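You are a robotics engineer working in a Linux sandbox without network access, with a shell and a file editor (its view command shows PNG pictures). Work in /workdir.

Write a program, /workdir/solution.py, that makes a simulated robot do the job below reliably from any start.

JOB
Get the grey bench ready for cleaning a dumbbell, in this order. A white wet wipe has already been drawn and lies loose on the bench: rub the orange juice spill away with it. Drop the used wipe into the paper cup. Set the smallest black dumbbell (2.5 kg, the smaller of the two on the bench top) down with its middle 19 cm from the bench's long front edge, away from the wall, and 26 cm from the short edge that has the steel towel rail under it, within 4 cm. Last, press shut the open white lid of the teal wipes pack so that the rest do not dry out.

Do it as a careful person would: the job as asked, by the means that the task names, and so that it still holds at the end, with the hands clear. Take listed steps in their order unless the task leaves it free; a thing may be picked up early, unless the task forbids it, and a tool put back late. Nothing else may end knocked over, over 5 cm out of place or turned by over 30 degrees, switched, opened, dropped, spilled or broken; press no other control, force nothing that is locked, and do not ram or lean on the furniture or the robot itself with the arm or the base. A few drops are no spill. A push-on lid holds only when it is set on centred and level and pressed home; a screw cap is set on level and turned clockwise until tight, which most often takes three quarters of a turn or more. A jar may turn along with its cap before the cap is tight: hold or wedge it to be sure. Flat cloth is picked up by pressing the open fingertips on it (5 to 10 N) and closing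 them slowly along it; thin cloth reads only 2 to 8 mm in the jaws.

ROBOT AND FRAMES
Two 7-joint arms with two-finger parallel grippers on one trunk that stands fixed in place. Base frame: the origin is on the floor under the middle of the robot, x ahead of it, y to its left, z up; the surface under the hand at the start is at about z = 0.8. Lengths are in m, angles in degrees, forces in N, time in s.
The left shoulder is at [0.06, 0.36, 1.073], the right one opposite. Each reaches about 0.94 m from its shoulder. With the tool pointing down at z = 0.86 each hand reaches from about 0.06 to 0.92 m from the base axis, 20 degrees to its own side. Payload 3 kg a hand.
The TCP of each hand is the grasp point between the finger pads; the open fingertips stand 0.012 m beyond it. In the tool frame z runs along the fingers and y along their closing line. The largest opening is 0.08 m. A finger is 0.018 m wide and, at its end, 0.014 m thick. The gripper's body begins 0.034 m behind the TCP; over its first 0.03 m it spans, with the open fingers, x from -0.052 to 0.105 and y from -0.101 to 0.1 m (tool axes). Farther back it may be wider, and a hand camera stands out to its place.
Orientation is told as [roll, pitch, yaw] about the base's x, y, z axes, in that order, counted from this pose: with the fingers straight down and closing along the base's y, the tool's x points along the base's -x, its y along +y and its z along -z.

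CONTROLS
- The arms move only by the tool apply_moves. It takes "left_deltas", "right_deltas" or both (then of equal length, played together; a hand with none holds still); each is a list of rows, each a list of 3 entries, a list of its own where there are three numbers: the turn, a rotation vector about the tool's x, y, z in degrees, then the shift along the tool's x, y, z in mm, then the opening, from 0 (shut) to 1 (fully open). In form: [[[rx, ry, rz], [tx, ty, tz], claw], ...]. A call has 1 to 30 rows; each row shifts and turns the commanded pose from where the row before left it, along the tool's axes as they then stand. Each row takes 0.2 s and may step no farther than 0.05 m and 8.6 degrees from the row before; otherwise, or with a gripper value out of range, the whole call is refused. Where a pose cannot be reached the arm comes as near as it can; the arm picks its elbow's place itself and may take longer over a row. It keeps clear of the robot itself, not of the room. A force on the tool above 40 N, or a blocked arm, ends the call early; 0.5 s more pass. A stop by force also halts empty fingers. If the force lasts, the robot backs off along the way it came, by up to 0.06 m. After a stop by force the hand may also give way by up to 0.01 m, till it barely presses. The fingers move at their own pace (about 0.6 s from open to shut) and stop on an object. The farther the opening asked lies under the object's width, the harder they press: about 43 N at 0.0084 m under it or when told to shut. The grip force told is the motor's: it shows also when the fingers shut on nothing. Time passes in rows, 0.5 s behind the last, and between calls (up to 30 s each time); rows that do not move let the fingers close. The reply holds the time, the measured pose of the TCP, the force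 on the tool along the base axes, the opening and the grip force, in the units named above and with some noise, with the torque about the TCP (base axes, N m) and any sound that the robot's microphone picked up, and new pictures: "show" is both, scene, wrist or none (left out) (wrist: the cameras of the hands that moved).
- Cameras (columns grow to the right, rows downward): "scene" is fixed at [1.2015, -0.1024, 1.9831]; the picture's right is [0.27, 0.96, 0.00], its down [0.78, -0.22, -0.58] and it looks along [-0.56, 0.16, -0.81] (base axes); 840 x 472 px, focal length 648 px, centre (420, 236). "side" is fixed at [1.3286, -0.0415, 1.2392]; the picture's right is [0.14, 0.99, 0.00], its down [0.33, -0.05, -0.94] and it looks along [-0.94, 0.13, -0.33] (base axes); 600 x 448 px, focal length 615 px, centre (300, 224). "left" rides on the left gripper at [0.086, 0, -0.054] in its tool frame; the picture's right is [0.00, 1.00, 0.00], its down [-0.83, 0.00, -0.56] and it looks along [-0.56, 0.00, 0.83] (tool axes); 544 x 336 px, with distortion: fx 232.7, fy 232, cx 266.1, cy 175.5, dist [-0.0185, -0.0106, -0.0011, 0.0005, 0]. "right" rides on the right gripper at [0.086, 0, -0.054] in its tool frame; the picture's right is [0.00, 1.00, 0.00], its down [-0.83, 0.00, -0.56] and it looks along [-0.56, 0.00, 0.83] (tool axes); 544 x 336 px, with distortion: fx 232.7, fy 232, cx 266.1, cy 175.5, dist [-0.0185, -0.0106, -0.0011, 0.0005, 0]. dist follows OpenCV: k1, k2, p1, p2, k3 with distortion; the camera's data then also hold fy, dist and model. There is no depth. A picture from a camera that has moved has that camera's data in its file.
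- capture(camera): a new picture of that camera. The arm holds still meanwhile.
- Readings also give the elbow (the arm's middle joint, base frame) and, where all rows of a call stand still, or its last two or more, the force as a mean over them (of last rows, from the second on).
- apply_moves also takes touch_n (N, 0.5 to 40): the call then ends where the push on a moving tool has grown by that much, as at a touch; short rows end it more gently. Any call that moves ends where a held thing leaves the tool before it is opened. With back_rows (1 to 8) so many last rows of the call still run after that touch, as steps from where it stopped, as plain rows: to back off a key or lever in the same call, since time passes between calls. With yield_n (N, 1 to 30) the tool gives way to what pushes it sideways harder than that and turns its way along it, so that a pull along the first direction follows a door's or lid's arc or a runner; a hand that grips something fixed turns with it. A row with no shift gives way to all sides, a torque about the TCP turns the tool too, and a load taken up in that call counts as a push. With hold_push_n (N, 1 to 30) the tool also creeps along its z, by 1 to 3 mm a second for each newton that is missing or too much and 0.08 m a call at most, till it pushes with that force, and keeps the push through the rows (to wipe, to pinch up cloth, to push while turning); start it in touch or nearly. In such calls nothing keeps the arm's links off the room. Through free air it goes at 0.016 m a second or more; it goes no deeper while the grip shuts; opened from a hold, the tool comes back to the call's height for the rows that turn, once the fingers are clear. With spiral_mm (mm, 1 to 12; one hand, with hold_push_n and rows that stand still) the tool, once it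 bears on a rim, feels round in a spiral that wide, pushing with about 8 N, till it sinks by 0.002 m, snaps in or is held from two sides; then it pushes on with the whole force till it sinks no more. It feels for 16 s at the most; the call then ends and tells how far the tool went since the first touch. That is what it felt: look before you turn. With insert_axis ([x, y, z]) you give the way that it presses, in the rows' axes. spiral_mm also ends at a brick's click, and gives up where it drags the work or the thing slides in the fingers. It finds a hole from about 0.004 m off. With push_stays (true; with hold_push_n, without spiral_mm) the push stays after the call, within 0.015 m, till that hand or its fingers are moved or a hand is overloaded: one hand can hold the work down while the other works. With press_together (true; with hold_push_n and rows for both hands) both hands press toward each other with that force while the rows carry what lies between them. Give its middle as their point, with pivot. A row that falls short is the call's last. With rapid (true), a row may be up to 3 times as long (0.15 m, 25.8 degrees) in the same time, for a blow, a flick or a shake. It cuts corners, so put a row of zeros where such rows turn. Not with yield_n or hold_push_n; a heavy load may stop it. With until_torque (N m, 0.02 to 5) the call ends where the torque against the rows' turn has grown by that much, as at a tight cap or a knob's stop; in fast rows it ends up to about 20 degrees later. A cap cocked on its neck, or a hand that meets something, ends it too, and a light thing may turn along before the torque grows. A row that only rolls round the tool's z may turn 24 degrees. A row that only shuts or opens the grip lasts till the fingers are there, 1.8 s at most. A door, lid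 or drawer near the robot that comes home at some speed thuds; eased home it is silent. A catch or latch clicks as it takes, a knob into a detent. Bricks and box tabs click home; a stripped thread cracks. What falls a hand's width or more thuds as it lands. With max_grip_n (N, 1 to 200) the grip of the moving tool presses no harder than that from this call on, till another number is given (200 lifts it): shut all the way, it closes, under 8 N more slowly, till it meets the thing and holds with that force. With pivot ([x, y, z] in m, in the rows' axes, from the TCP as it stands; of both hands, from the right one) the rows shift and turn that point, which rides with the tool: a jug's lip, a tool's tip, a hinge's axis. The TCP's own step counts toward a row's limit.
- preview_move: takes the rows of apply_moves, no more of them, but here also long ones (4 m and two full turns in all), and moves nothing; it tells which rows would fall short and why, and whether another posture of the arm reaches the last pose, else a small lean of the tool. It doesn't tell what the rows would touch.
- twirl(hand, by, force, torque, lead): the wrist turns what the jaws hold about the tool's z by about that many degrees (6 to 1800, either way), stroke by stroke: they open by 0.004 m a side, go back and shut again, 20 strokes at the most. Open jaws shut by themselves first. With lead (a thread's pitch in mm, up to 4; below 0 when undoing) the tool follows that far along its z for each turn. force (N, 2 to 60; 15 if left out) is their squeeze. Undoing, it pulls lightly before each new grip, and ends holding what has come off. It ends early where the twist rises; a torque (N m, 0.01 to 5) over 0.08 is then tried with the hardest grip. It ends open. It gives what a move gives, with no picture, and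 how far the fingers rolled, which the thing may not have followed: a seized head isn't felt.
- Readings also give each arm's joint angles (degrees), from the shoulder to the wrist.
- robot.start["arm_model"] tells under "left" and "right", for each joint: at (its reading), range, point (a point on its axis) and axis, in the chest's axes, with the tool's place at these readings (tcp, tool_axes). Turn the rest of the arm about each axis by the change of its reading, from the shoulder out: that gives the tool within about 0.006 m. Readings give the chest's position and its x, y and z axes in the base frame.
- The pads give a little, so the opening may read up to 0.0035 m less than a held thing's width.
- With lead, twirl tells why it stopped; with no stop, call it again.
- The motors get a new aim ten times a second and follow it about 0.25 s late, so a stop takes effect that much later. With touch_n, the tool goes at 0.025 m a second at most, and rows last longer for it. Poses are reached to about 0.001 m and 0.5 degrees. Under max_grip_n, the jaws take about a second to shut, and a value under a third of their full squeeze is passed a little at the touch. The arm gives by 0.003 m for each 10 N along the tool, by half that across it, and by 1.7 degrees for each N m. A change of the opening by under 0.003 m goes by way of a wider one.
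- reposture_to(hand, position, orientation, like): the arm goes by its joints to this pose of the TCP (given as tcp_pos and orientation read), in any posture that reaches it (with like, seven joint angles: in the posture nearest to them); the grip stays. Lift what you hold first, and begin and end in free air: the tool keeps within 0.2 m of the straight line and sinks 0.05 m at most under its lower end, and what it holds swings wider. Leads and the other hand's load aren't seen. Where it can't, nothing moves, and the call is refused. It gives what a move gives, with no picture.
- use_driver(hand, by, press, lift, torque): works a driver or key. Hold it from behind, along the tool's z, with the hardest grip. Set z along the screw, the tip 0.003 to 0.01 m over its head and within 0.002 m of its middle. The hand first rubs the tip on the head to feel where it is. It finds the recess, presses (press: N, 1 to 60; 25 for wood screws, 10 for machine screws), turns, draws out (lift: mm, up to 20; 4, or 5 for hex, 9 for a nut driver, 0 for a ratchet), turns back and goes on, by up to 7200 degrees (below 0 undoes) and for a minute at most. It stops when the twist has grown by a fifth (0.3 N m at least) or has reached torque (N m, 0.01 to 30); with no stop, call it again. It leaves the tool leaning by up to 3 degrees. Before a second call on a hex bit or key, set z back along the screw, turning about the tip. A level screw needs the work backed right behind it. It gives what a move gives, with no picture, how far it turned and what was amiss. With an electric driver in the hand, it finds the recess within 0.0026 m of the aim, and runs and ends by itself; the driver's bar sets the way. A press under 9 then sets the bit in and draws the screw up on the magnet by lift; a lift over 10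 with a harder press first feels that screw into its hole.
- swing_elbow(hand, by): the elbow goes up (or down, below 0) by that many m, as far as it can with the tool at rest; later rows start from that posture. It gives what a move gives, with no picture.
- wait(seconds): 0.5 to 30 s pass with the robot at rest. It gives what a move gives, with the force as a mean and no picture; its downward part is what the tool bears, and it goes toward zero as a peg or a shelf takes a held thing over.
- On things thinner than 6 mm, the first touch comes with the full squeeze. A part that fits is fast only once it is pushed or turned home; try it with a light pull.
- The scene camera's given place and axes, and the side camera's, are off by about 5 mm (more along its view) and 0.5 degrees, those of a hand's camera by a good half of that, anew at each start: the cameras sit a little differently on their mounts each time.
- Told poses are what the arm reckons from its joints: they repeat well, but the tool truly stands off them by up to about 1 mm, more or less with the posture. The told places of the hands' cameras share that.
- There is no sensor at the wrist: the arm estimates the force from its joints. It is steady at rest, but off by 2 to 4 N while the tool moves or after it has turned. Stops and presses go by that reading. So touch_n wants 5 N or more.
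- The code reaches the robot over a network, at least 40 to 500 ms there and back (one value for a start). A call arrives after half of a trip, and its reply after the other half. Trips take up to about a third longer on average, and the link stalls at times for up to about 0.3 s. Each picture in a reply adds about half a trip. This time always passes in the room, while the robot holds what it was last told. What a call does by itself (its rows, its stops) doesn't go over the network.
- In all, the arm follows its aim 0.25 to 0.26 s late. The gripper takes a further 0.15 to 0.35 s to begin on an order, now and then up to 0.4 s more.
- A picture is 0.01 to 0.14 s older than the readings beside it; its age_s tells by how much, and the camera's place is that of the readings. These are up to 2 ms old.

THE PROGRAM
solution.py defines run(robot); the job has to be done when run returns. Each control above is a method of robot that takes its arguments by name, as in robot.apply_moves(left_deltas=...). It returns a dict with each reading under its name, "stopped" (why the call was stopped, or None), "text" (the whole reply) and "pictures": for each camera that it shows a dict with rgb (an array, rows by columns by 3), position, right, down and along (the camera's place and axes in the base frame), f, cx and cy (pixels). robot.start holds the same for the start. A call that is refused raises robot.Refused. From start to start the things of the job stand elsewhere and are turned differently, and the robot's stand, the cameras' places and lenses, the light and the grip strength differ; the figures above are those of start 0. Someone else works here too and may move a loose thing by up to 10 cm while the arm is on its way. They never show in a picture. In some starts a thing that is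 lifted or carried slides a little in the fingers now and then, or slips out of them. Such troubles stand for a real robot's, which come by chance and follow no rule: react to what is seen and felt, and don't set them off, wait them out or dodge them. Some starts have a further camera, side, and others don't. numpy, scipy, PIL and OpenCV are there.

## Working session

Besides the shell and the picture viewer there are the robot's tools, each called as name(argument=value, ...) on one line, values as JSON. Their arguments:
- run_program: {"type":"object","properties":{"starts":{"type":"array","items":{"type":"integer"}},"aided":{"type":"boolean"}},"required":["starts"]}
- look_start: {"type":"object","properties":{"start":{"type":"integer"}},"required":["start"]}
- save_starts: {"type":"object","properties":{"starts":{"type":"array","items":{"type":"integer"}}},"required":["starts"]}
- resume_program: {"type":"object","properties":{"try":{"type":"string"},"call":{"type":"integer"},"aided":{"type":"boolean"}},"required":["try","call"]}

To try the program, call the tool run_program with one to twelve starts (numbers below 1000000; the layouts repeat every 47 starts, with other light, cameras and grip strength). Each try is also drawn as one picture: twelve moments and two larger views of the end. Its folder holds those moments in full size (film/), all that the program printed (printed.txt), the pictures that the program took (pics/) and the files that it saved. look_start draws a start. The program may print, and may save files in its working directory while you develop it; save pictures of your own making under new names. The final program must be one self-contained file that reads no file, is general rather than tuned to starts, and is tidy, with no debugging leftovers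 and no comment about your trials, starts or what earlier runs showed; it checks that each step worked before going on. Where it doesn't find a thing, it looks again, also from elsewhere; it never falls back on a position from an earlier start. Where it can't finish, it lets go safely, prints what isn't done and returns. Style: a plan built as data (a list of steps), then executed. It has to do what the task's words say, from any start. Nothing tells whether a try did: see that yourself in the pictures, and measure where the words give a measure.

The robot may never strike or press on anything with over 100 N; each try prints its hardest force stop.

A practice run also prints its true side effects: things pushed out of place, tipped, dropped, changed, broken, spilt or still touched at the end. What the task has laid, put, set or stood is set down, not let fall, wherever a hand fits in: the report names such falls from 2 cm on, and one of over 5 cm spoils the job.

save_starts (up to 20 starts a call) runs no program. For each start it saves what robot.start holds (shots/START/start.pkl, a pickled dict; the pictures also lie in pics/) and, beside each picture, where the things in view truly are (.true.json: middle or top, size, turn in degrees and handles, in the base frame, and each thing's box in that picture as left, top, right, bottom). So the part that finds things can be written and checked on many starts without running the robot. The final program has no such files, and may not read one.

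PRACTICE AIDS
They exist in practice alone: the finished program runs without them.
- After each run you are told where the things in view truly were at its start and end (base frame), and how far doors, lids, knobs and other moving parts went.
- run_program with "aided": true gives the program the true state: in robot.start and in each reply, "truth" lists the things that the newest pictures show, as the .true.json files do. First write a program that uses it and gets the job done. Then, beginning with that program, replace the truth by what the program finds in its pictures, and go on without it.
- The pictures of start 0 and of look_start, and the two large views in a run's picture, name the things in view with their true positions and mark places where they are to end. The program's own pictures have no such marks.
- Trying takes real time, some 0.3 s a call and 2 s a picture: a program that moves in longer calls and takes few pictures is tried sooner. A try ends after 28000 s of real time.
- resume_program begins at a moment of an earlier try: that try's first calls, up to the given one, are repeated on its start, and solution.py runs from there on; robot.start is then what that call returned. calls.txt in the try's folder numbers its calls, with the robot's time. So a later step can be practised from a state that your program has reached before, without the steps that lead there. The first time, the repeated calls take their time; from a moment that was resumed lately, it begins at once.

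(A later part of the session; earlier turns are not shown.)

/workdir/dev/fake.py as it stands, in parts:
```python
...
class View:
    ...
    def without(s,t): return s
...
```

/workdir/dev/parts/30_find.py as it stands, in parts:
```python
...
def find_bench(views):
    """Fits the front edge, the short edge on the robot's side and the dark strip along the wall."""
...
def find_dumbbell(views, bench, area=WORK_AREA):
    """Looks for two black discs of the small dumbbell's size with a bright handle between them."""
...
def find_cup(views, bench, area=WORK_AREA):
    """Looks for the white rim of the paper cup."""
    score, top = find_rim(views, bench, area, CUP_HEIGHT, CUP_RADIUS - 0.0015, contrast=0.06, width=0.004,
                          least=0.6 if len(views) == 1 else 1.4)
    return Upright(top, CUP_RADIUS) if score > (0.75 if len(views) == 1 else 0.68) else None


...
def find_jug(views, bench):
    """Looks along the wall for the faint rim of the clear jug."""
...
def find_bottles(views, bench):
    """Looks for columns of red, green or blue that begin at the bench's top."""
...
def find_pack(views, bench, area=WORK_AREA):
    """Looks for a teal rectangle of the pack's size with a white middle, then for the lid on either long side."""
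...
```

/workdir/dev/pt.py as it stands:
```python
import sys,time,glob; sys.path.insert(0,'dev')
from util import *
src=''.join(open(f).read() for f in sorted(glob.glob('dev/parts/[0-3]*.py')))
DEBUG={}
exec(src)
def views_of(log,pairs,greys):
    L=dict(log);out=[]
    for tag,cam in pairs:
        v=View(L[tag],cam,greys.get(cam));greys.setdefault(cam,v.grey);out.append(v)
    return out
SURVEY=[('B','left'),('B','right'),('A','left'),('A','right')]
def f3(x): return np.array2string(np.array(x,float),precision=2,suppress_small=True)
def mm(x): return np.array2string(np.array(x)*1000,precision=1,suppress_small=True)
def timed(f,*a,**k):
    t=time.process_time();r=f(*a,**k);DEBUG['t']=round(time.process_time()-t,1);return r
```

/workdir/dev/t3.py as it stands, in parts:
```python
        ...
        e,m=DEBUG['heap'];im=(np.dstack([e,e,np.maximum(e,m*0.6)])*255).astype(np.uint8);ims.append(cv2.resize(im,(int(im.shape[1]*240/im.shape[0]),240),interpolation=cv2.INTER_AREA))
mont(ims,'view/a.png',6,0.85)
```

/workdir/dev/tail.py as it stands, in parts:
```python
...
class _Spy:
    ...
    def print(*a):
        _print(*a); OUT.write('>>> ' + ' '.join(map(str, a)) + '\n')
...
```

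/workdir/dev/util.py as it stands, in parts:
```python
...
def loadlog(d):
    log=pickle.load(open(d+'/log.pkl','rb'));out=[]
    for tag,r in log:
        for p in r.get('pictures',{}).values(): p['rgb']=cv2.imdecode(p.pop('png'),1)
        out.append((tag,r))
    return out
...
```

run_program(starts=[55,48,51,65,61,57,3,17], aided=true)

```text
start 55: the program ran to its end; ended at 160 s after 106 calls; force stops 0; side effects: none; picture: runs/012_start55/film.png
truly, at the start (base frame, m): drawn wet wipe middle [0.755, -0.006, 0.812], its own corners [[0.722, -0.017, 0.811], [0.765, -0.044, 0.804], [0.787, 0.042, 0.8], [0.703, 0.021, 0.8]], 25% lying open; paper cup middle [0.66, 0.384, 0.856], turned -116.0 degrees; short two and a half kilo dumbbell middle [0.474, -0.1, 0.854], turned 176.0 degrees; cleaning bench top top [1.07, 0.14, 0.8], turned -90.0 degrees; rack wipes pack lid middle [0.468, 0.22, 0.88], turned to 120.1 degrees (shut 0.0, open 150.0); measuring jug middle [0.49, 0.445, 0.872], turned 0.0 degrees; wet wipe middle [0.469, 0.16, 0.834], its own corners [[0.389, 0.178, 0.833], [0.389, 0.142, 0.834], [0.549, 0.142, 0.834], [0.549, 0.178, 0.833]], 40% lying open; wipes pack middle [0.468, 0.16, 0.823], turned -90.0 degrees; sports drink bottle middle [0.77, 0.45, 0.917], turned 0.0 degrees
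truly, at the end (base frame, m): drawn wet wipe middle [0.66, 0.381, 0.813], its own corners [[0.63, 0.382, 0.822], [0.671, 0.382, 0.805], [0.683, 0.387, 0.832], [0.634, 0.394, 0.807]], 10% lying open; paper cup middle [0.659, 0.384, 0.856], turned -114.0 degrees; short two and a half kilo dumbbell middle [0.628, -0.055, 0.854], turned 92.0 degrees; cleaning bench top top [1.07, 0.14, 0.8], turned -90.0 degrees; rack wipes pack lid middle [0.468, 0.159, 0.855], turned to -0.0 degrees (shut 0.0, open 150.0); measuring jug middle [0.49, 0.445, 0.872], turned 0.0 degrees; sports drink bottle middle [0.77, 0.45, 0.917], turned 0.0 degrees; spray bottle trigger middle [0.93, 0.383, 1.025], turned to -0.0 degrees (shut 0.0, open 20.0); wet wipe middle [0.469, 0.16, 0.834], its own corners [[0.389, 0.178, 0.833], [0.389, 0.142, 0.834], [0.549, 0.142, 0.834], [0.549, 0.178, 0.833]], 40% lying open; wipes pack middle [0.468, 0.16, 0.823], turned -90.0 degrees
truly, parts that move: rack wipes pack lid turns from 0 (shut) to 150 (open) degrees: 120.1 at the start, -0 to 120.1 on the way, -0 at the end; spray bottle trigger turns from 0 (shut) to 20 (open) degrees: -0 at the start, -0 to -0 on the way, -0 at the end; left bench drawer slides from 0 (shut) to 360 (open) mm: 0 at the start, 0 to 0 on the way, 0 at the end; middle bench drawer slides from 0 (shut) to 360 (open) mm: 0 at the start, 0 to 0 on the way, 0 at the end
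Done: look over the bench
Done: rub the juice away
Done: drop the wipe into the cup
Done: set the small dumbbell in its place
Done: press the lid shut
Done: see that the dumbbell has stayed in its place
Done: take the hands away

start 48: the program ran to its end; ended at 158 s after 104 calls; force stops 0; side effects: none; picture: runs/012_start48/film.png
truly, at the start (base frame, m): drawn wet wipe middle [0.755, -0.006, 0.812], its own corners [[0.722, -0.017, 0.811], [0.765, -0.044, 0.804], [0.787, 0.042, 0.8], [0.703, 0.021, 0.8]], 25% lying open; paper cup middle [0.612, 0.306, 0.856], turned -108.0 degrees; short two and a half kilo dumbbell middle [0.451, -0.105, 0.854], turned 97.0 degrees; cleaning bench top top [1.07, 0.14, 0.8], turned -90.0 degrees; rack wipes pack lid middle [0.49, 0.193, 0.88], turned to 120.1 degrees (shut 0.0, open 150.0); measuring jug middle [0.49, 0.445, 0.872], turned 0.0 degrees; wet wipe middle [0.491, 0.133, 0.834], its own corners [[0.411, 0.151, 0.833], [0.411, 0.115, 0.834], [0.571, 0.115, 0.834], [0.571, 0.151, 0.833]], 40% lying open; wipes pack middle [0.49, 0.133, 0.823], turned -90.0 degrees
truly, at the end (base frame, m): drawn wet wipe middle [0.615, 0.302, 0.815], its own corners [[0.587, 0.294, 0.816], [0.618, 0.283, 0.814], [0.628, 0.318, 0.828], [0.584, 0.31, 0.812]], 9% lying open; paper cup middle [0.612, 0.306, 0.856], turned -109.0 degrees; short two and a half kilo dumbbell middle [0.632, -0.053, 0.854], turned 109.0 degrees; cleaning bench top top [1.07, 0.14, 0.8], turned -90.0 degrees; rack wipes pack lid middle [0.49, 0.132, 0.855], turned to -0.0 degrees (shut 0.0, open 150.0); measuring jug middle [0.49, 0.445, 0.872], turned 0.0 degrees; sports drink bottle middle [0.77, 0.45, 0.917],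 turned 0.0 degrees; spray bottle trigger middle [0.93, 0.383, 1.025], turned to -0.0 degrees (shut 0.0, open 20.0); wet wipe middle [0.491, 0.133, 0.834], its own corners [[0.411, 0.151, 0.833], [0.411, 0.115, 0.834], [0.571, 0.115, 0.834], [0.571, 0.151, 0.833]], 40% lying open; wipes pack middle [0.49, 0.133, 0.823], turned -90.0 degrees
truly, parts that move: rack wipes pack lid turns from 0 (shut) to 150 (open) degrees: 120.1 at the start, -0 to 120.1 on the way, -0 at the end; spray bottle trigger turns from 0 (shut) to 20 (open) degrees: -0 at the start, -0 to -0 on the way, -0 at the end; left bench drawer slides from 0 (shut) to 360 (open) mm: 0 at the start, 0 to 0 on the way, 0 at the end
Done: look over the bench
Done: rub the juice away
Done: drop the wipe into the cup
Done: set the small dumbbell in its place
Done: press the lid shut
Done: see that the dumbbell has stayed in its place
Done: take the hands away

start 51: the program ran to its end; ended at 146 s after 98 calls; force stops 0; side effects: none; picture: runs/012_start51/film.png
truly, at the start (base frame, m): drawn wet wipe middle [0.755, -0.006, 0.812], its own corners [[0.722, -0.017, 0.811], [0.765, -0.044, 0.804], [0.787, 0.042, 0.8], [0.703, 0.021, 0.8]], 25% lying open; paper cup middle [0.65, 0.351, 0.856], turned 79.0 degrees; short two and a half kilo dumbbell middle [0.481, -0.086, 0.854], turned 21.0 degrees; cleaning bench top top [1.07, 0.14, 0.8], turned -90.0 degrees; rack wipes pack lid middle [0.49, 0.249, 0.88], turned to 120.1 degrees (shut 0.0, open 150.0); measuring jug middle [0.49, 0.445, 0.872], turned 0.0 degrees; wet wipe middle [0.491, 0.189, 0.834], its own corners [[0.411, 0.207, 0.833], [0.411, 0.171, 0.834], [0.571, 0.171, 0.834], [0.571, 0.207, 0.833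]], 40% lying open; wipes pack middle [0.49, 0.189, 0.823], turned -90.0 degrees; sports drink bottle middle [0.77, 0.45, 0.917], turned 0.0 degrees
truly, at the end (base frame, m): drawn wet wipe middle [0.652, 0.355, 0.813], its own corners [[0.634, 0.332, 0.82], [0.679, 0.35, 0.82], [0.661, 0.376, 0.813], [0.625, 0.338, 0.809]], 8% lying open; paper cup middle [0.65, 0.351, 0.856], turned 80.0 degrees; short two and a half kilo dumbbell middle [0.629, -0.051, 0.854], turned 21.0 degrees; cleaning bench top top [1.07, 0.14, 0.8], turned -90.0 degrees; rack wipes pack lid middle [0.49, 0.188, 0.855], turned to -0.0 degrees (shut 0.0, open 150.0); measuring jug middle [0.49, 0.445, 0.872], turned 0.0 degrees; sports drink bottle middle [0.77, 0.45, 0.917], turned 0.0 degrees; wet wipe middle [0.491, 0.189, 0.834], its own corners [[0.411, 0.207, 0.833], [0.411, 0.171, 0.834], [0.571, 0.171, 0.834], [0.571, 0.207, 0.833]], 40% lying open; spray bottle trigger middle [0.93, 0.383, 1.025], turned to -0.0 degrees (shut 0.0, open 20.0); wipes pack middle [0.49, 0.189, 0.823], turned -90.0 degrees
truly, parts that move: rack wipes pack lid turns from 0 (shut) to 150 (open) degrees: 120.1 at the start, -0 to 120.1 on the way, -0 at the end; spray bottle trigger turns from 0 (shut) to 20 (open) degrees: -0 at the start, -0 to -0 on the way, -0 at the end
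Done: look over the bench
Done: rub the juice away
Done: drop the wipe into the cup
Done: set the small dumbbell in its place
Done: press the lid shut
Done: see that the dumbbell has stayed in its place
Done: take the hands away

start 65: the program ran to its end; ended at 144 s after 108 calls; force stops 0; side effects: none; picture: runs/012_start65/film.png
truly, at the start (base frame, m): drawn wet wipe middle [0.705, 0.094, 0.812], its own corners [[0.672, 0.083, 0.811], [0.715, 0.056, 0.804], [0.737, 0.142, 0.8], [0.653, 0.121, 0.8]], 25% lying open; paper cup middle [0.505, 0.421, 0.856], turned 8.0 degrees; short two and a half kilo dumbbell middle [0.391, 0.032, 0.854], turned -174.0 degrees; cleaning bench top top [1.02, 0.24, 0.8], turned -90.0 degrees; rack wipes pack lid middle [0.44, 0.359, 0.88], turned to 120.1 degrees (shut 0.0, open 150.0); measuring jug middle [0.44, 0.545, 0.872], turned 0.0 degrees; wet wipe middle [0.441, 0.299, 0.834], its own corners [[0.361, 0.317, 0.833], [0.361, 0.281, 0.834], [0.521, 0.281, 0.834], [0.521, 0.317, 0.833]], 43% lying open; wipes pack middle [0.44, 0.299, 0.823], turned -90.0 degrees
truly, at the end (base frame, m): drawn wet wipe middle [0.503, 0.419, 0.814], its own corners [[0.507, 0.394, 0.83], [0.528, 0.434, 0.806], [0.497, 0.446, 0.842], [0.489, 0.397, 0.818]], 10% lying open; paper cup middle [0.505, 0.421, 0.856], turned 8.0 degrees; short two and a half kilo dumbbell middle [0.572, 0.055, 0.854], turned -174.0 degrees; cleaning bench top top [1.02, 0.24, 0.8], turned -90.0 degrees; rack wipes pack lid middle [0.44, 0.298, 0.855], turned to -0.0 degrees (shut 0.0, open 150.0); spray bottle trigger middle [0.88, 0.483, 1.025], turned to -0.0 degrees (shut 0.0, open 20.0); wet wipe middle [0.44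, 0.299, 0.834], its own corners [[0.36, 0.317, 0.833], [0.36, 0.281, 0.834], [0.52, 0.281, 0.834], [0.52, 0.317, 0.833]], 43% lying open; wipes pack middle [0.44, 0.299, 0.823], turned -90.0 degrees; sports drink bottle middle [0.72, 0.55, 0.917], turned 0.0 degrees; measuring jug middle [0.441, 0.548, 0.872], turned 0.0 degrees
truly, parts that move: rack wipes pack lid turns from 0 (shut) to 150 (open) degrees: 120.1 at the start, -0 to 120.1 on the way, -0 at the end; spray bottle trigger turns from 0 (shut) to 20 (open) degrees: -0 at the start, -0 to -0 on the way, -0 at the end; left bench drawer slides from 0 (shut) to 360 (open) mm: 0 at the start, 0 to 0 on the way, 0 at the end
Done: look over the bench
Done: rub the juice away
Done: drop the wipe into the cup
Done: set the small dumbbell in its place
Done: press the lid shut
Done: see that the dumbbell has stayed in its place
Done: take the hands away

start 61: the program ran to its end; ended at 166 s after 96 calls; force stops 0; side effects: none; picture: runs/012_start61/film.png
truly, at the start (base frame, m): drawn wet wipe middle [0.705, -0.006, 0.812], its own corners [[0.672, -0.017, 0.811], [0.715, -0.044, 0.804], [0.737, 0.042, 0.8], [0.653, 0.021, 0.8]], 25% lying open; paper cup middle [0.683, 0.17, 0.856], turned -177.0 degrees; short two and a half kilo dumbbell middle [0.431, -0.117, 0.854], turned 11.0 degrees; cleaning bench top top [1.02, 0.14, 0.8], turned -90.0 degrees; rack wipes pack lid middle [0.418, 0.22, 0.88], turned to 120.1 degrees (shut 0.0, open 150.0); measuring jug middle [0.44, 0.445, 0.872], turned 0.0 degrees; wet wipe middle [0.419, 0.16, 0.834], its own corners [[0.339, 0.178, 0.833], [0.339, 0.142, 0.834], [0.499, 0.142, 0.834], [0.499, 0.178, 0.833]], 40% lying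 open; wipes pack middle [0.418, 0.16, 0.823], turned -90.0 degrees; sports drink bottle middle [0.72, 0.45, 0.917], turned 0.0 degrees; spray bottle trigger middle [0.88, 0.383, 1.025], turned to -0.0 degrees (shut 0.0, open 20.0)
truly, at the end (base frame, m): drawn wet wipe middle [0.681, 0.166, 0.812], its own corners [[0.661, 0.183, 0.824], [0.665, 0.155, 0.805], [0.696, 0.176, 0.822], [0.679, 0.186, 0.805]], 10% lying open; paper cup middle [0.682, 0.17, 0.856], turned -176.0 degrees; short two and a half kilo dumbbell middle [0.578, -0.057, 0.854], turned 11.0 degrees; cleaning bench top top [1.02, 0.14, 0.8], turned -90.0 degrees; rack wipes pack lid middle [0.418, 0.159, 0.855], turned to -0.0 degrees (shut 0.0, open 150.0); spray bottle trigger middle [0.88, 0.383, 1.025], turned to -0.0 degrees (shut 0.0, open 20.0); sports drink bottle middle [0.72, 0.45, 0.917], turned 0.0 degrees; measuring jug middle [0.44, 0.445, 0.872], turned 0.0 degrees; wet wipe middle [0.419, 0.16, 0.834], its own corners [[0.339, 0.178, 0.833], [0.339, 0.142, 0.834], [0.499, 0.142, 0.834], [0.499, 0.178, 0.833]], 40% lying open; wipes pack middle [0.418, 0.16, 0.823], turned -90.0 degrees; surface spray bottle middle [0.88, 0.42, 0.935], turned 90.0 degrees
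truly, parts that move: rack wipes pack lid turns from 0 (shut) to 150 (open) degrees: 120.1 at the start, -0 to 120.1 on the way, -0 at the end; spray bottle trigger turns from 0 (shut) to 20 (open) degrees: -0 at the start, -0 to -0 on the way, -0 at the end; left bench drawer slides from 0 (shut) to 360 (open) mm: 0 at the start, 0 to 0 on the way, 0 at the end
Done: look over the bench
Done: rub the juice away
Done: drop the wipe into the cup
Done: set the small dumbbell in its place
Done: press the lid shut
Done: see that the dumbbell has stayed in its place
Done: take the hands away

start 57: the program ran to its end; ended at 134 s after 100 calls; force stops 0; side effects: none; picture: runs/012_start57/film.png
truly, at the start (base frame, m): drawn wet wipe middle [0.705, -0.006, 0.812], its own corners [[0.672, -0.017, 0.811], [0.715, -0.044, 0.804], [0.737, 0.042, 0.8], [0.653, 0.021, 0.8]], 25% lying open; paper cup middle [0.663, 0.277, 0.856], turned -121.0 degrees; short two and a half kilo dumbbell middle [0.405, -0.113, 0.854], turned -85.0 degrees; cleaning bench top top [1.02, 0.14, 0.8], turned -90.0 degrees; rack wipes pack lid middle [0.44, 0.243, 0.88], turned to 120.1 degrees (shut 0.0, open 150.0); measuring jug middle [0.44, 0.445, 0.872], turned 0.0 degrees; wet wipe middle [0.441, 0.183, 0.834], its own corners [[0.361, 0.201, 0.833], [0.361, 0.165, 0.834], [0.521, 0.165, 0.834], [0.521, 0.201, 0.833]], 40% lying open; wipes pack middle [0.44, 0.183, 0.823], turned -90.0 degrees; sports drink bottle middle [0.72, 0.45, 0.917], turned 0.0 degrees; spray bottle trigger middle [0.88, 0.383, 1.025], turned to -0.0 degrees (shut 0.0, open 20.0)
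truly, at the end (base frame, m): drawn wet wipe middle [0.668, 0.277, 0.814], its own corners [[0.639, 0.272, 0.817], [0.688, 0.266, 0.806], [0.679, 0.284, 0.828], [0.636, 0.285, 0.812]], 9% lying open; paper cup middle [0.663, 0.277, 0.856], turned -121.0 degrees; short two and a half kilo dumbbell middle [0.585, -0.04, 0.854], turned -84.0 degrees; cleaning bench top top [1.02, 0.14, 0.8], turned -90.0 degrees; rack wipes pack lid middle [0.44, 0.182, 0.855], turned to -0.0 degrees (shut 0.0, open 150.0); spray bottle trigger middle [0.88, 0.383, 1.025], turned to -0.0 degrees (shut 0.0, open 20.0); sports drink bottle middle [0.72, 0.45, 0.917], turned 0.0 degrees; measuring jug middle [0.44, 0.445, 0.872], turned 0.0 degrees; wet wipe middle [0.441, 0.183, 0.834], its own corners [[0.361, 0.201, 0.833], [0.361, 0.165, 0.834], [0.521, 0.165, 0.834], [0.521, 0.201, 0.833]], 40% lying open; wipes pack middle [0.44, 0.183, 0.823], turned -90.0 degrees; surface spray bottle middle [0.88, 0.42, 0.935], turned 90.0 degrees
truly, parts that move: rack wipes pack lid turns from 0 (shut) to 150 (open) degrees: 120.1 at the start, -0 to 120.1 on the way, -0 at the end; spray bottle trigger turns from 0 (shut) to 20 (open) degrees: -0 at the start, -0 to -0 on the way, -0 at the end
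Done: look over the bench
Done: rub the juice away
Done: drop the wipe into the cup
Done: set the small dumbbell in its place
Done: press the lid shut
Done: see that the dumbbell has stayed in its place
Done: take the hands away

start 3: the program ran to its end; ended at 149 s after 103 calls; force stops 0; side effects: none; picture: runs/012_start3/film.png
truly, at the start (base frame, m): drawn wet wipe middle [0.755, -0.006, 0.812], its own corners [[0.722, -0.017, 0.811], [0.765, -0.044, 0.804], [0.787, 0.042, 0.8], [0.703, 0.021, 0.8]], 25% lying open; paper cup middle [0.698, 0.32, 0.856], turned 41.0 degrees; short two and a half kilo dumbbell middle [0.441, -0.118, 0.854], turned -10.0 degrees; cleaning bench top top [1.07, 0.14, 0.8], turned -90.0 degrees; rack wipes pack lid middle [0.49, 0.184, 0.88], turned to 120.1 degrees (shut 0.0, open 150.0); measuring jug middle [0.49, 0.445, 0.872], turned 0.0 degrees; sports drink bottle middle [0.77, 0.45, 0.917], turned 0.0 degrees; spray bottle trigger middle [0.93, 0.383, 1.025], turned to -0.0 degrees (shut 0.0, open 20.0)
truly, at the end (base frame, m): drawn wet wipe middle [0.7, 0.325, 0.813], its own corners [[0.677, 0.307, 0.819], [0.724, 0.31, 0.811], [0.698, 0.347, 0.805], [0.674, 0.314, 0.806]], 9% lying open; paper cup middle [0.698, 0.32, 0.856], turned 41.0 degrees; short two and a half kilo dumbbell middle [0.627, -0.05, 0.854], turned 5.0 degrees; cleaning bench top top [1.07, 0.14, 0.8], turned -90.0 degrees; rack wipes pack lid middle [0.49, 0.123, 0.855], turned to -0.0 degrees (shut 0.0, open 150.0); measuring jug middle [0.49, 0.445, 0.872], turned 0.0 degrees; sports drink bottle middle [0.77, 0.45, 0.917], turned 0.0 degrees; spray bottle trigger middle [0.93, 0.383, 1.025], turned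 to -0.0 degrees (shut 0.0, open 20.0); wet wipe middle [0.491, 0.124, 0.834], its own corners [[0.411, 0.142, 0.833], [0.411, 0.106, 0.834], [0.571, 0.106, 0.834], [0.571, 0.142, 0.833]], 43% lying open; wipes pack middle [0.49, 0.124, 0.823], turned -90.0 degrees
truly, parts that move: rack wipes pack lid turns from 0 (shut) to 150 (open) degrees: 120.1 at the start, -0 to 120.1 on the way, -0 at the end; spray bottle trigger turns from 0 (shut) to 20 (open) degrees: -0 at the start, -0 to -0 on the way, -0 at the end
Done: look over the bench
Done: rub the juice away
Done: drop the wipe into the cup
Done: set the small dumbbell in its place
Done: press the lid shut
Done: see that the dumbbell has stayed in its place
Done: take the hands away

start 17: the program ran to its end; ended at 199 s after 129 calls; force stops 0; side effects: none; picture: runs/012_start17/film.png
truly, at the start (base frame, m): drawn wet wipe middle [0.755, 0.044, 0.812], its own corners [[0.722, 0.033, 0.811], [0.765, 0.006, 0.804], [0.787, 0.092, 0.8], [0.703, 0.071, 0.8]], 25% lying open; paper cup middle [0.691, 0.319, 0.856], turned 11.0 degrees; short two and a half kilo dumbbell middle [0.479, -0.029, 0.854], turned 20.0 degrees; cleaning bench top top [1.07, 0.19, 0.8], turned -90.0 degrees; rack wipes pack lid middle [0.49, 0.302, 0.88], turned to 120.1 degrees (shut 0.0, open 150.0); measuring jug middle [0.49, 0.495, 0.872], turned 0.0 degrees; wet wipe middle [0.491, 0.242, 0.834], its own corners [[0.411, 0.26, 0.833], [0.411, 0.224, 0.834], [0.571, 0.224, 0.834], [0.571, 0.26, 0.833]], 40% lying open; wipes pack middle [0.49, 0.242, 0.823], turned -90.0 degrees
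truly, at the end (base frame, m): drawn wet wipe middle [0.689, 0.324, 0.813], its own corners [[0.669, 0.301, 0.818], [0.716, 0.323, 0.805], [0.697, 0.333, 0.827], [0.665, 0.309, 0.812]], 10% lying open; paper cup middle [0.691, 0.319, 0.856], turned 10.0 degrees; short two and a half kilo dumbbell middle [0.63, -0.001, 0.854], turned -99.0 degrees; cleaning bench top top [1.07, 0.19, 0.8], turned -90.0 degrees; rack wipes pack lid middle [0.49, 0.241, 0.855], turned to -0.0 degrees (shut 0.0, open 150.0); wet wipe middle [0.491, 0.242, 0.834], its own corners [[0.411, 0.26, 0.833], [0.411, 0.224, 0.834], [0.571, 0.224, 0.834], [0.571, 0.26, 0.833]], 40% lying open; measuring jug middle [0.49, 0.495, 0.872], turned 0.0 degrees; wipes pack middle [0.49, 0.242, 0.823], turned -90.0 degrees; sports drink bottle middle [0.77, 0.5, 0.917], turned 0.0 degrees; spray bottle trigger middle [0.93, 0.433, 1.025], turned to -0.0 degrees (shut 0.0, open 20.0)
truly, parts that move: rack wipes pack lid turns from 0 (shut) to 150 (open) degrees: 120.1 at the start, -0 to 120.1 on the way, -0 at the end; spray bottle trigger turns from 0 (shut) to 20 (open) degrees: -0 at the start, -0 to -0 on the way, -0 at the end; left bench drawer slides from 0 (shut) to 360 (open) mm: 0 at the start, 0 to 0 on the way, 0 at the end
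Done: look over the bench
Done: rub the juice away
Done: drop the wipe into the cup
While trying to set the small dumbbell in its place: the dumbbell is no longer where it was.
While trying to set the small dumbbell in its place: the right arm falls short of its aim.
Done: set the small dumbbell in its place
Done: press the lid shut
Done: see that the dumbbell has stayed in its place
Done: take the hands away
```

```bash
cd /workdir; grep -n -A38 "Done: drop" runs/012_start17/trace.txt | cut -c1-215 | sed 's/F=\[[^]]*\]//; s/  */ /g' | head -24; echo; grep -n -B16 "falls short of" runs/012_start17/trace.txt | cut -c1-215 | sed 's/F=\[[^]]*\]//; s/  */ /g'; for d in runs/012_*; do echo $d $(grep -o "left n=.*ey=[0-9.]*" $d/trace.txt | grep -o "ey=.*" | sort | tail -1) $(grep -c preview $d/trace.txt); grep -hE "reposture|notice|REFUSED" $d/trace.txt | cut -c1-150; done
```

```text
63:>>> Done: drop the wipe into the cup
64-49 t=78.5 left n=6 c=0.33 [ 0.58 0.31 1.201 -0.1 0. 0. ] w=0.0268 ey=0.354 J=[3, -7, 3, 108, 0, 80, 5] ''
65- choose 156 -> [ 0.476 -0.032 0.929 109.183 -2.957 8.5 ] gap=0.093 cpu=0.0
66- choose 255 -> [ 0.464 -0. 1.046 110. -3.42 9.397] gap=0.130 cpu=0.0
67-52 t=83.0 right n=15 c=0.75 [ 0.466 -0. 1.045 110.173 -3.239 9.677] w=0.0598 ey=-0.293 J=[34, 3, 10, 118, -11, 64, -60] ''
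68-53 capture right
69- spot dumbbell [ 0.483 -0.028] yaw=109.6 score=[0.598 0.961] err=[0.004 0.001]
70- choose 156 -> [ 0.483 -0.028 0.929 109.632 -3.024 8.477] gap=0.092 cpu=0.0
71-55 t=85.7 right n=4 c=0.75 [ 0.484 -0.029 0.929 109.408 -3.151 8.644] w=0.0598 ey=-0.275 J=[32, 11, 8, 126, -14, 47, -59] ''
72-56 capture right
73- home_in dumbbell None score=[0.089 0.511]
74- choose 255 -> [ 0.471 0.004 1.046 110. -3.42 9.397] gap=0.130 cpu=0.0
75-58 t=88.3 right n=4 c=0.75 [ 0.473 0.003 1.046 109.491 -3.243 9.46 ] w=0.0598 ey=-0.290 J=[33, 4, 11, 117, -11, 64, -60] ''
76-59 capture right
77- spot dumbbell None score=[0.093 0.958]
78->>> While trying to set the small dumbbell in its place: the dumbbell is no longer where it was.
79-60 t=92.0 right n=11 c=0.1 [ 0.621 -0.1 1.139 29.8 0.124 0.186] w=0.0088 ey=-0.302 J=[24, 10, 1, 95, 0, 75, -5] ''
80-61 capture right
81-62 t=94.5 right n=6 c=0.1 [ 0.451 -0.12 1.132 -0.4 27.799 -0.194] w=0.0088 ey=-0.328 J=[24, -2, 1, 110, 12, 97, 25] ''
82-63 capture right
83-64 t=97.2 right n=7 c=0.1 [ 0.45 -0.38 1.151 -0.1 0. 0. ] w=0.0088 ey=-0.405 J=[15, -32, -15, 137, -8, 74, 4] ''
84-65 t=98.7 left n=1 c=0.1 [0.601 0.3 1.171 0. 0.1 0. ] w=0.0073 ey=0.352 J=[3, -3, 3, 108, 0, 76, 6] ''
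85-66 capture left
86-67 t=100.8 left n=4 c=0.1 [ 0.477 0.3 1.176 0.021 23.8 0.103] w=0.0073 ey=0.354 J=[3, -9, 3, 111, 3, 102, 6] ''

80-61 capture right
81-62 t=94.5 right n=6 c=0.1 [ 0.451 -0.12 1.132 -0.4 27.799 -0.194] w=0.0088 ey=-0.328 J=[24, -2, 1, 110, 12, 97, 25] ''
82-63 capture right
83-64 t=97.2 right n=7 c=0.1 [ 0.45 -0.38 1.151 -0.1 0. 0. ] w=0.0088 ey=-0.405 J=[15, -32, -15, 137, -8, 74, 4] ''
84-65 t=98.7 left n=1 c=0.1 [0.601 0.3 1.171 0. 0.1 0. ] w=0.0073 ey=0.352 J=[3, -3, 3, 108, 0, 76, 6] ''
85-66 capture left
86-67 t=100.8 left n=4 c=0.1 [ 0.477 0.3 1.176 0.021 23.8 0.103] w=0.0073 ey=0.354 J=[3, -9, 3, 111, 3, 102, 6] ''
87-68 capture left
88- spot cup [0.69 0.317] score=[0.976 0.459] err=[-0.001 -0.002]
89- spot pack [0.489 0.239] yaw=90.0 lid=125 score=[0.607 1. ] err=[-0.001 -0.003]
90- spot dumbbell None score=[0.197 0.99 ]
91-69 t=104.3 left n=4 c=0.1 [ 0.58 0.31 1.2 -0. 0.3 -0.1 ] w=0.0073 ey=0.354 J=[3, -7, 3, 108, 0, 80, 5] ''
92-70 t=107.8 right n=12 c=0.1 [ 0.652 -0.044 1.158 17.239 16.552 6.049] w=0.0088 ey=-0.225 J=[27, 49, 0, 28, 3, 120, 11] ''
93-71 t=108.8 right n=2 c=0.1 [ 0.652 -0.044 1.158 17.24 16.647 6.078] w=0.0088 ey=-0.226 J=[27, 49, 0, 28, 3, 120, 11] ''
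94-72 t=109.8 right n=2 c=0.1 [ 0.651 -0.043 1.157 17.741 16.689 6.254] w=0.0088 ey=-0.226 J=[27, 49, 0, 29, 3, 120, 10] ''
95-73 t=110.8 right n=2 c=0.1 [ 0.652 -0.042 1.157 17.64 16.604 6.194] w=0.0088 ey=-0.225 J=[27, 50, 0, 28, 2, 120, 11] ''
96:>>> While trying to set the small dumbbell in its place: the right arm falls short of its aim.
runs/012_start17 ey=0.372 0
runs/012_start3 ey=0.355 0
runs/012_start48 ey=0.360 0
37 t=62.7 reposture left [0.6199, 0.1194, 1.1805] [23.0, 8.7, 0.3, 91.2, -0.2, 80.2, 23.5] w=0.003 None
   notice_moves dumbbell [ 0.53  -0.101] yaw=19.3 score=[0.405 0.997] err=[ 0.002 -0.004]
runs/012_start51 ey=0.358 0
runs/012_start55 ey=0.369 0
37 t=61.5 reposture left [0.6198, 0.12, 1.1803] [21.9, 8.4, 1.4, 91.7, -0.1, 79.7, 23.5] w=0.0029 None
   notice_moves dumbbell [ 0.524 -0.177] yaw=0.8 score=[0.441 1.   ] err=[0.004 0.004]
runs/012_start57 ey=0.372 0
37 t=54.5 reposture left [0.6198, 0.1199, 1.1801] [23.3, 8.6, -0.1, 91.4, 0.0, 80.1, 23.0] w=0.0031 None
runs/012_start61 ey=0.376 0
runs/012_start65 ey=0.416 0
```

```bash
cd /workdir; sed -n '/Done: rub/,/Done: drop/p;/Done: set the/,/Done: press/p' runs/012_start65/trace.txt | cut -c1-230 | sed 's/J=\[[^]]*\]//; s/  */ /g'; python3 - <<'E'
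exec(open('dev/pt.py').read())
log=loadlog('runs/012_start65')
for c,r in log:
    T={t['name']:t for t in r['truth']}
    print(c,T.get('measuring jug',{}).get('centre'),end='; ')
g={};V=[]
for c,r in log[:4]:
    cam=list(r['pictures'])[0]; v=View(r,cam,g.get(cam)); g.setdefault(cam,v.grey); V.append(v)
B=find_bench(V);C=find_cup(V,B);P=find_pack(V,B);D=find_dumbbell(V,B);bt=find_bottles(V,B);J=find_jug([v.without([C,P,D]+bt) for v in V],B)
print(B,J,DEBUG['jug'])
E
```

```text
>>> Done: rub the juice away
 choose 3366 -> [ 0.504 0.423 0.982 60. -20. 0. ] gap=0.018 cpu=0.4
 choose 255 -> [ 0.524 0.458 1.118 60. 0. 0. ] gap=0.063 cpu=0.0
37 t=49.1 left n=12 c=0.0 [ 0.523 0.458 1.116 60.1 0.31 -0.063] F=[1.9, -2.7, 1.3] w=0.0032 ey=0.376 ''
38 capture left
 spot cup [0.502 0.416] score=[1. 0.399] err=[-0.003 -0.005]
 choose 3366 -> [ 0.502 0.416 0.982 60. -7.071 7.071] gap=0.016 cpu=0.3
40 t=51.3 left n=4 c=0.0 [ 0.5 0.416 0.979 60.212 -6.768 6.883] F=[0.4, -1.0, 2.9] w=0.0032 ey=0.377 ''
41 capture left
 home_in cup None score=[0.686 0.54 ]
 choose 255 -> [ 0.522 0.451 1.118 60. 0. 0. ] gap=0.069 cpu=0.0
43 t=53.1 left n=4 c=0.0 [ 0.499 0.416 1.119 60.209 -6.681 6.834] F=[0.9, -0.8, 0.6] w=0.0032 ey=0.375 ''
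44 t=54.1 left n=2 c=0.0 [ 0.521 0.451 1.12 59.9 -0.123 0.187] F=[1.3, -1.7, -0.8] w=0.0032 ey=0.373 ''
45 capture left
 spot cup [0.503 0.416] score=[1. 0.41] err=[-0.002 -0.005]
 choose 3366 -> [ 0.503 0.416 0.982 60. -7.071 7.071] gap=0.017 cpu=0.3
47 t=56.3 left n=4 c=0.0 [ 0.502 0.416 0.983 60.117 -7.326 7.108] F=[1.0, -1.4, 2.0] w=0.0032 ey=0.376 ''
48 t=60.8 left n=18 c=0.0 {'touch_n': 6} [ 0.502 0.415 0.897 60.021 -7.091 7.107] F=[-1.0, -0.7, 1.1] w=0.0032 ey=0.371 ''
49 t=62.0 left n=1 c=0.33 [ 0.502 0.415 0.897 60.021 -7.091 7.107] F=[-0.7, -0.1, 1.0] w=0.0262 ey=0.371 ''
51 t=65.9 left n=9 c=0.33 [ 0.502 0.416 0.984 60.012 -7.141 7.021] F=[-1.5, -0.1, -1.4] w=0.0262 ey=0.375 ''
 choose 255 -> [ 0.52 0.446 1.104 60. 5. 8.66 ] gap=0.038 cpu=0.0
53 t=67.4 left n=4 c=0.33 [ 0.518 0.445 1.106 59.917 4.841 8.752] F=[0.1, 0.7, -1.3] w=0.0262 ey=0.381 ''
54 capture left
 spot cup [0.503 0.417] score=[1. 0.505] err=[-0.002 -0.004]
 held True [0.28 0.222]
>>> Done: drop the wipe into the cup
>>> Done: set the small dumbbell in its place
88 t=114.0 right n=13 c=0.75 [ 0.452 -0.38 1.15 -0.001 0.2 -0.3 ] F=[2.8, -1.4, -2.0] w=0.0598 ey=-0.385 ''
 choose 612 -> [ 0.416 0.292 0.976 -80. -12. -0.057] gap=0.024 cpu=0.1
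 choose 255 -> [ 0.444 0.264 1.042 -80. 1.736 -9.848] gap=0.142 cpu=0.0
91 t=117.3 left n=11 c=0.1 [ 0.442 0.263 1.044 -79.982 1.952 -9.912] F=[-1.6, -0.7, -1.9] w=0.0083 ey=0.386 ''
92 capture left
 spot pack [0.438 0.3 ] yaw=90.0 lid=130 score=[0.698 0.974] err=[-0.002 0.001]
 choose 612 -> [ 0.416 0.295 0.976 -80. -12. -0.009] gap=0.023 cpu=0.1
94 t=119.3 left n=3 c=0.1 [ 0.416 0.293 0.976 -79.667 -12.295 0.011] F=[-2.5, 0.5, -0.9] w=0.0083 ey=0.407 ''
95 capture left
 home_in pack [0.438 0.295] yaw=87.5 lid=130 score=[0.545 0.919] err=[-0.002 -0.004]
96 t=120.9 left n=4 c=0.1 [ 0.416 0.408 0.975 -79.839 -12.15 0.381] F=[-2.0, -0.7, -2.3] w=0.0083 ey=0.416 ''
97 t=124.5 left n=15 c=0.1 {'touch_n': 6} [ 0.416 0.408 0.902 -79.758 -12.214 0.148] F=[0.6, 0.7, 2.5] w=0.0083 ey=0.403 ''
98 t=127.9 left n=14 c=0.1 [ 0.416 0.294 0.875 -79.758 -12.214 0.148] F=[0.1, 1.0, 1.3] w=0.0083 ey=0.366 click ''
99 t=129.2 left n=10 c=0.1 {'touch_n': 6} [ 0.416 0.294 0.872 -79.76 -12.116 0.165] F=[-0.1, -0.9, 2.6] w=0.0083 ey=0.364 'stopped in row 4 (left hand): the force on the tool changed by a
100 t=131.0 left n=6 c=0.1 [ 0.415 0.295 0.976 -79.76 -12.116 0.165] F=[-0.5, 1.1, -1.3] w=0.0083 ey=0.409 ''
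 choose 255 -> [ 0.444 0.266 1.042 -80. 1.736 -9.848] gap=0.142 cpu=0.0
102 t=132.6 left n=3 c=0.1 [ 0.444 0.267 1.042 -79.974 2.016 -9.697] F=[-0.7, -0.3, -1.3] w=0.0083 ey=0.386 ''
103 capture left
 spot pack [0.438 0.301] yaw=89.7 lid=0 score=[0.71 0.573] err=[-0.002 0.002]
>>> Done: press the lid shut
3 [0.44, 0.545, 0.872]; 5 [0.44, 0.545, 0.872]; 8 [0.44, 0.545, 0.872]; 10 [0.44, 0.545, 0.872]; 14 None; 17 None; 25 None; 34 None; 38 [0.44, 0.545, 0.872]; 41 [0.44, 0.545, 0.872]; 45 [0.44, 0.545, 0.872]; 54 [0.441, 0.548, 0.872]; 59 [0.441, 0.548, 0.872]; 62 [0.441, 0.548, 0.872]; 65 [0.441, 0.548, 0.872]; 87 [0.441, 0.548, 0.872]; 92 [0.441, 0.548, 0.872]; 95 [0.441, 0.548, 0.872]; 103 [0.441, 0.548, 0.872]; 107 [0.441, 0.548, 0.872]; Bench(corner=array([ 0.314 , -0.1357,  0.8   ]), yaw=np.float64(-0.75), width=np.float64(0.7729001923491214)) Upright(middle=array([0.5641, 0.5354, 0.945 ]), radius=0.059) 0.446432463824749
```

```bash
cd /workdir; python3 - <<'E'
exec(open('dev/pt.py').read())
log=loadlog('runs/012_start17');L=dict(log);ims=[]
for c in (56,59,61,63):
    r=L[c];T={t['name']:t for t in r['truth']};d=T.get('short two and a half kilo dumbbell');print(c,d and (d['centre'],d.get('yaw')))
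    im=r['pictures']['right']['rgb'][:,:,::-1].copy();cv2.putText(im,str(c),(3,14),0,.5,(0,255,0),1);ims.append(im)
log=loadlog('runs/012_start65');L=dict(log)
for c in (8,10):
    im=L[c]['pictures']['left']['rgb'][:,:,::-1].copy();cv2.putText(im,str(c),(3,14),0,.5,(0,255,0),1);ims.append(im)
cv2.imwrite('view/a.png',cv2.resize(np.vstack([np.hstack(ims[i:i+2]) for i in (0,2,4)]),None,fx=1.3,fy=1.3,interpolation=cv2.INTER_CUBIC))
E
```

```text
56 ([0.541, -0.141, 0.854], -99.0)
59 ([0.541, -0.141, 0.854], -99.0)
61 ([0.541, -0.141, 0.854], -99.0)
63 ([0.541, -0.141, 0.854], -99.0)
```

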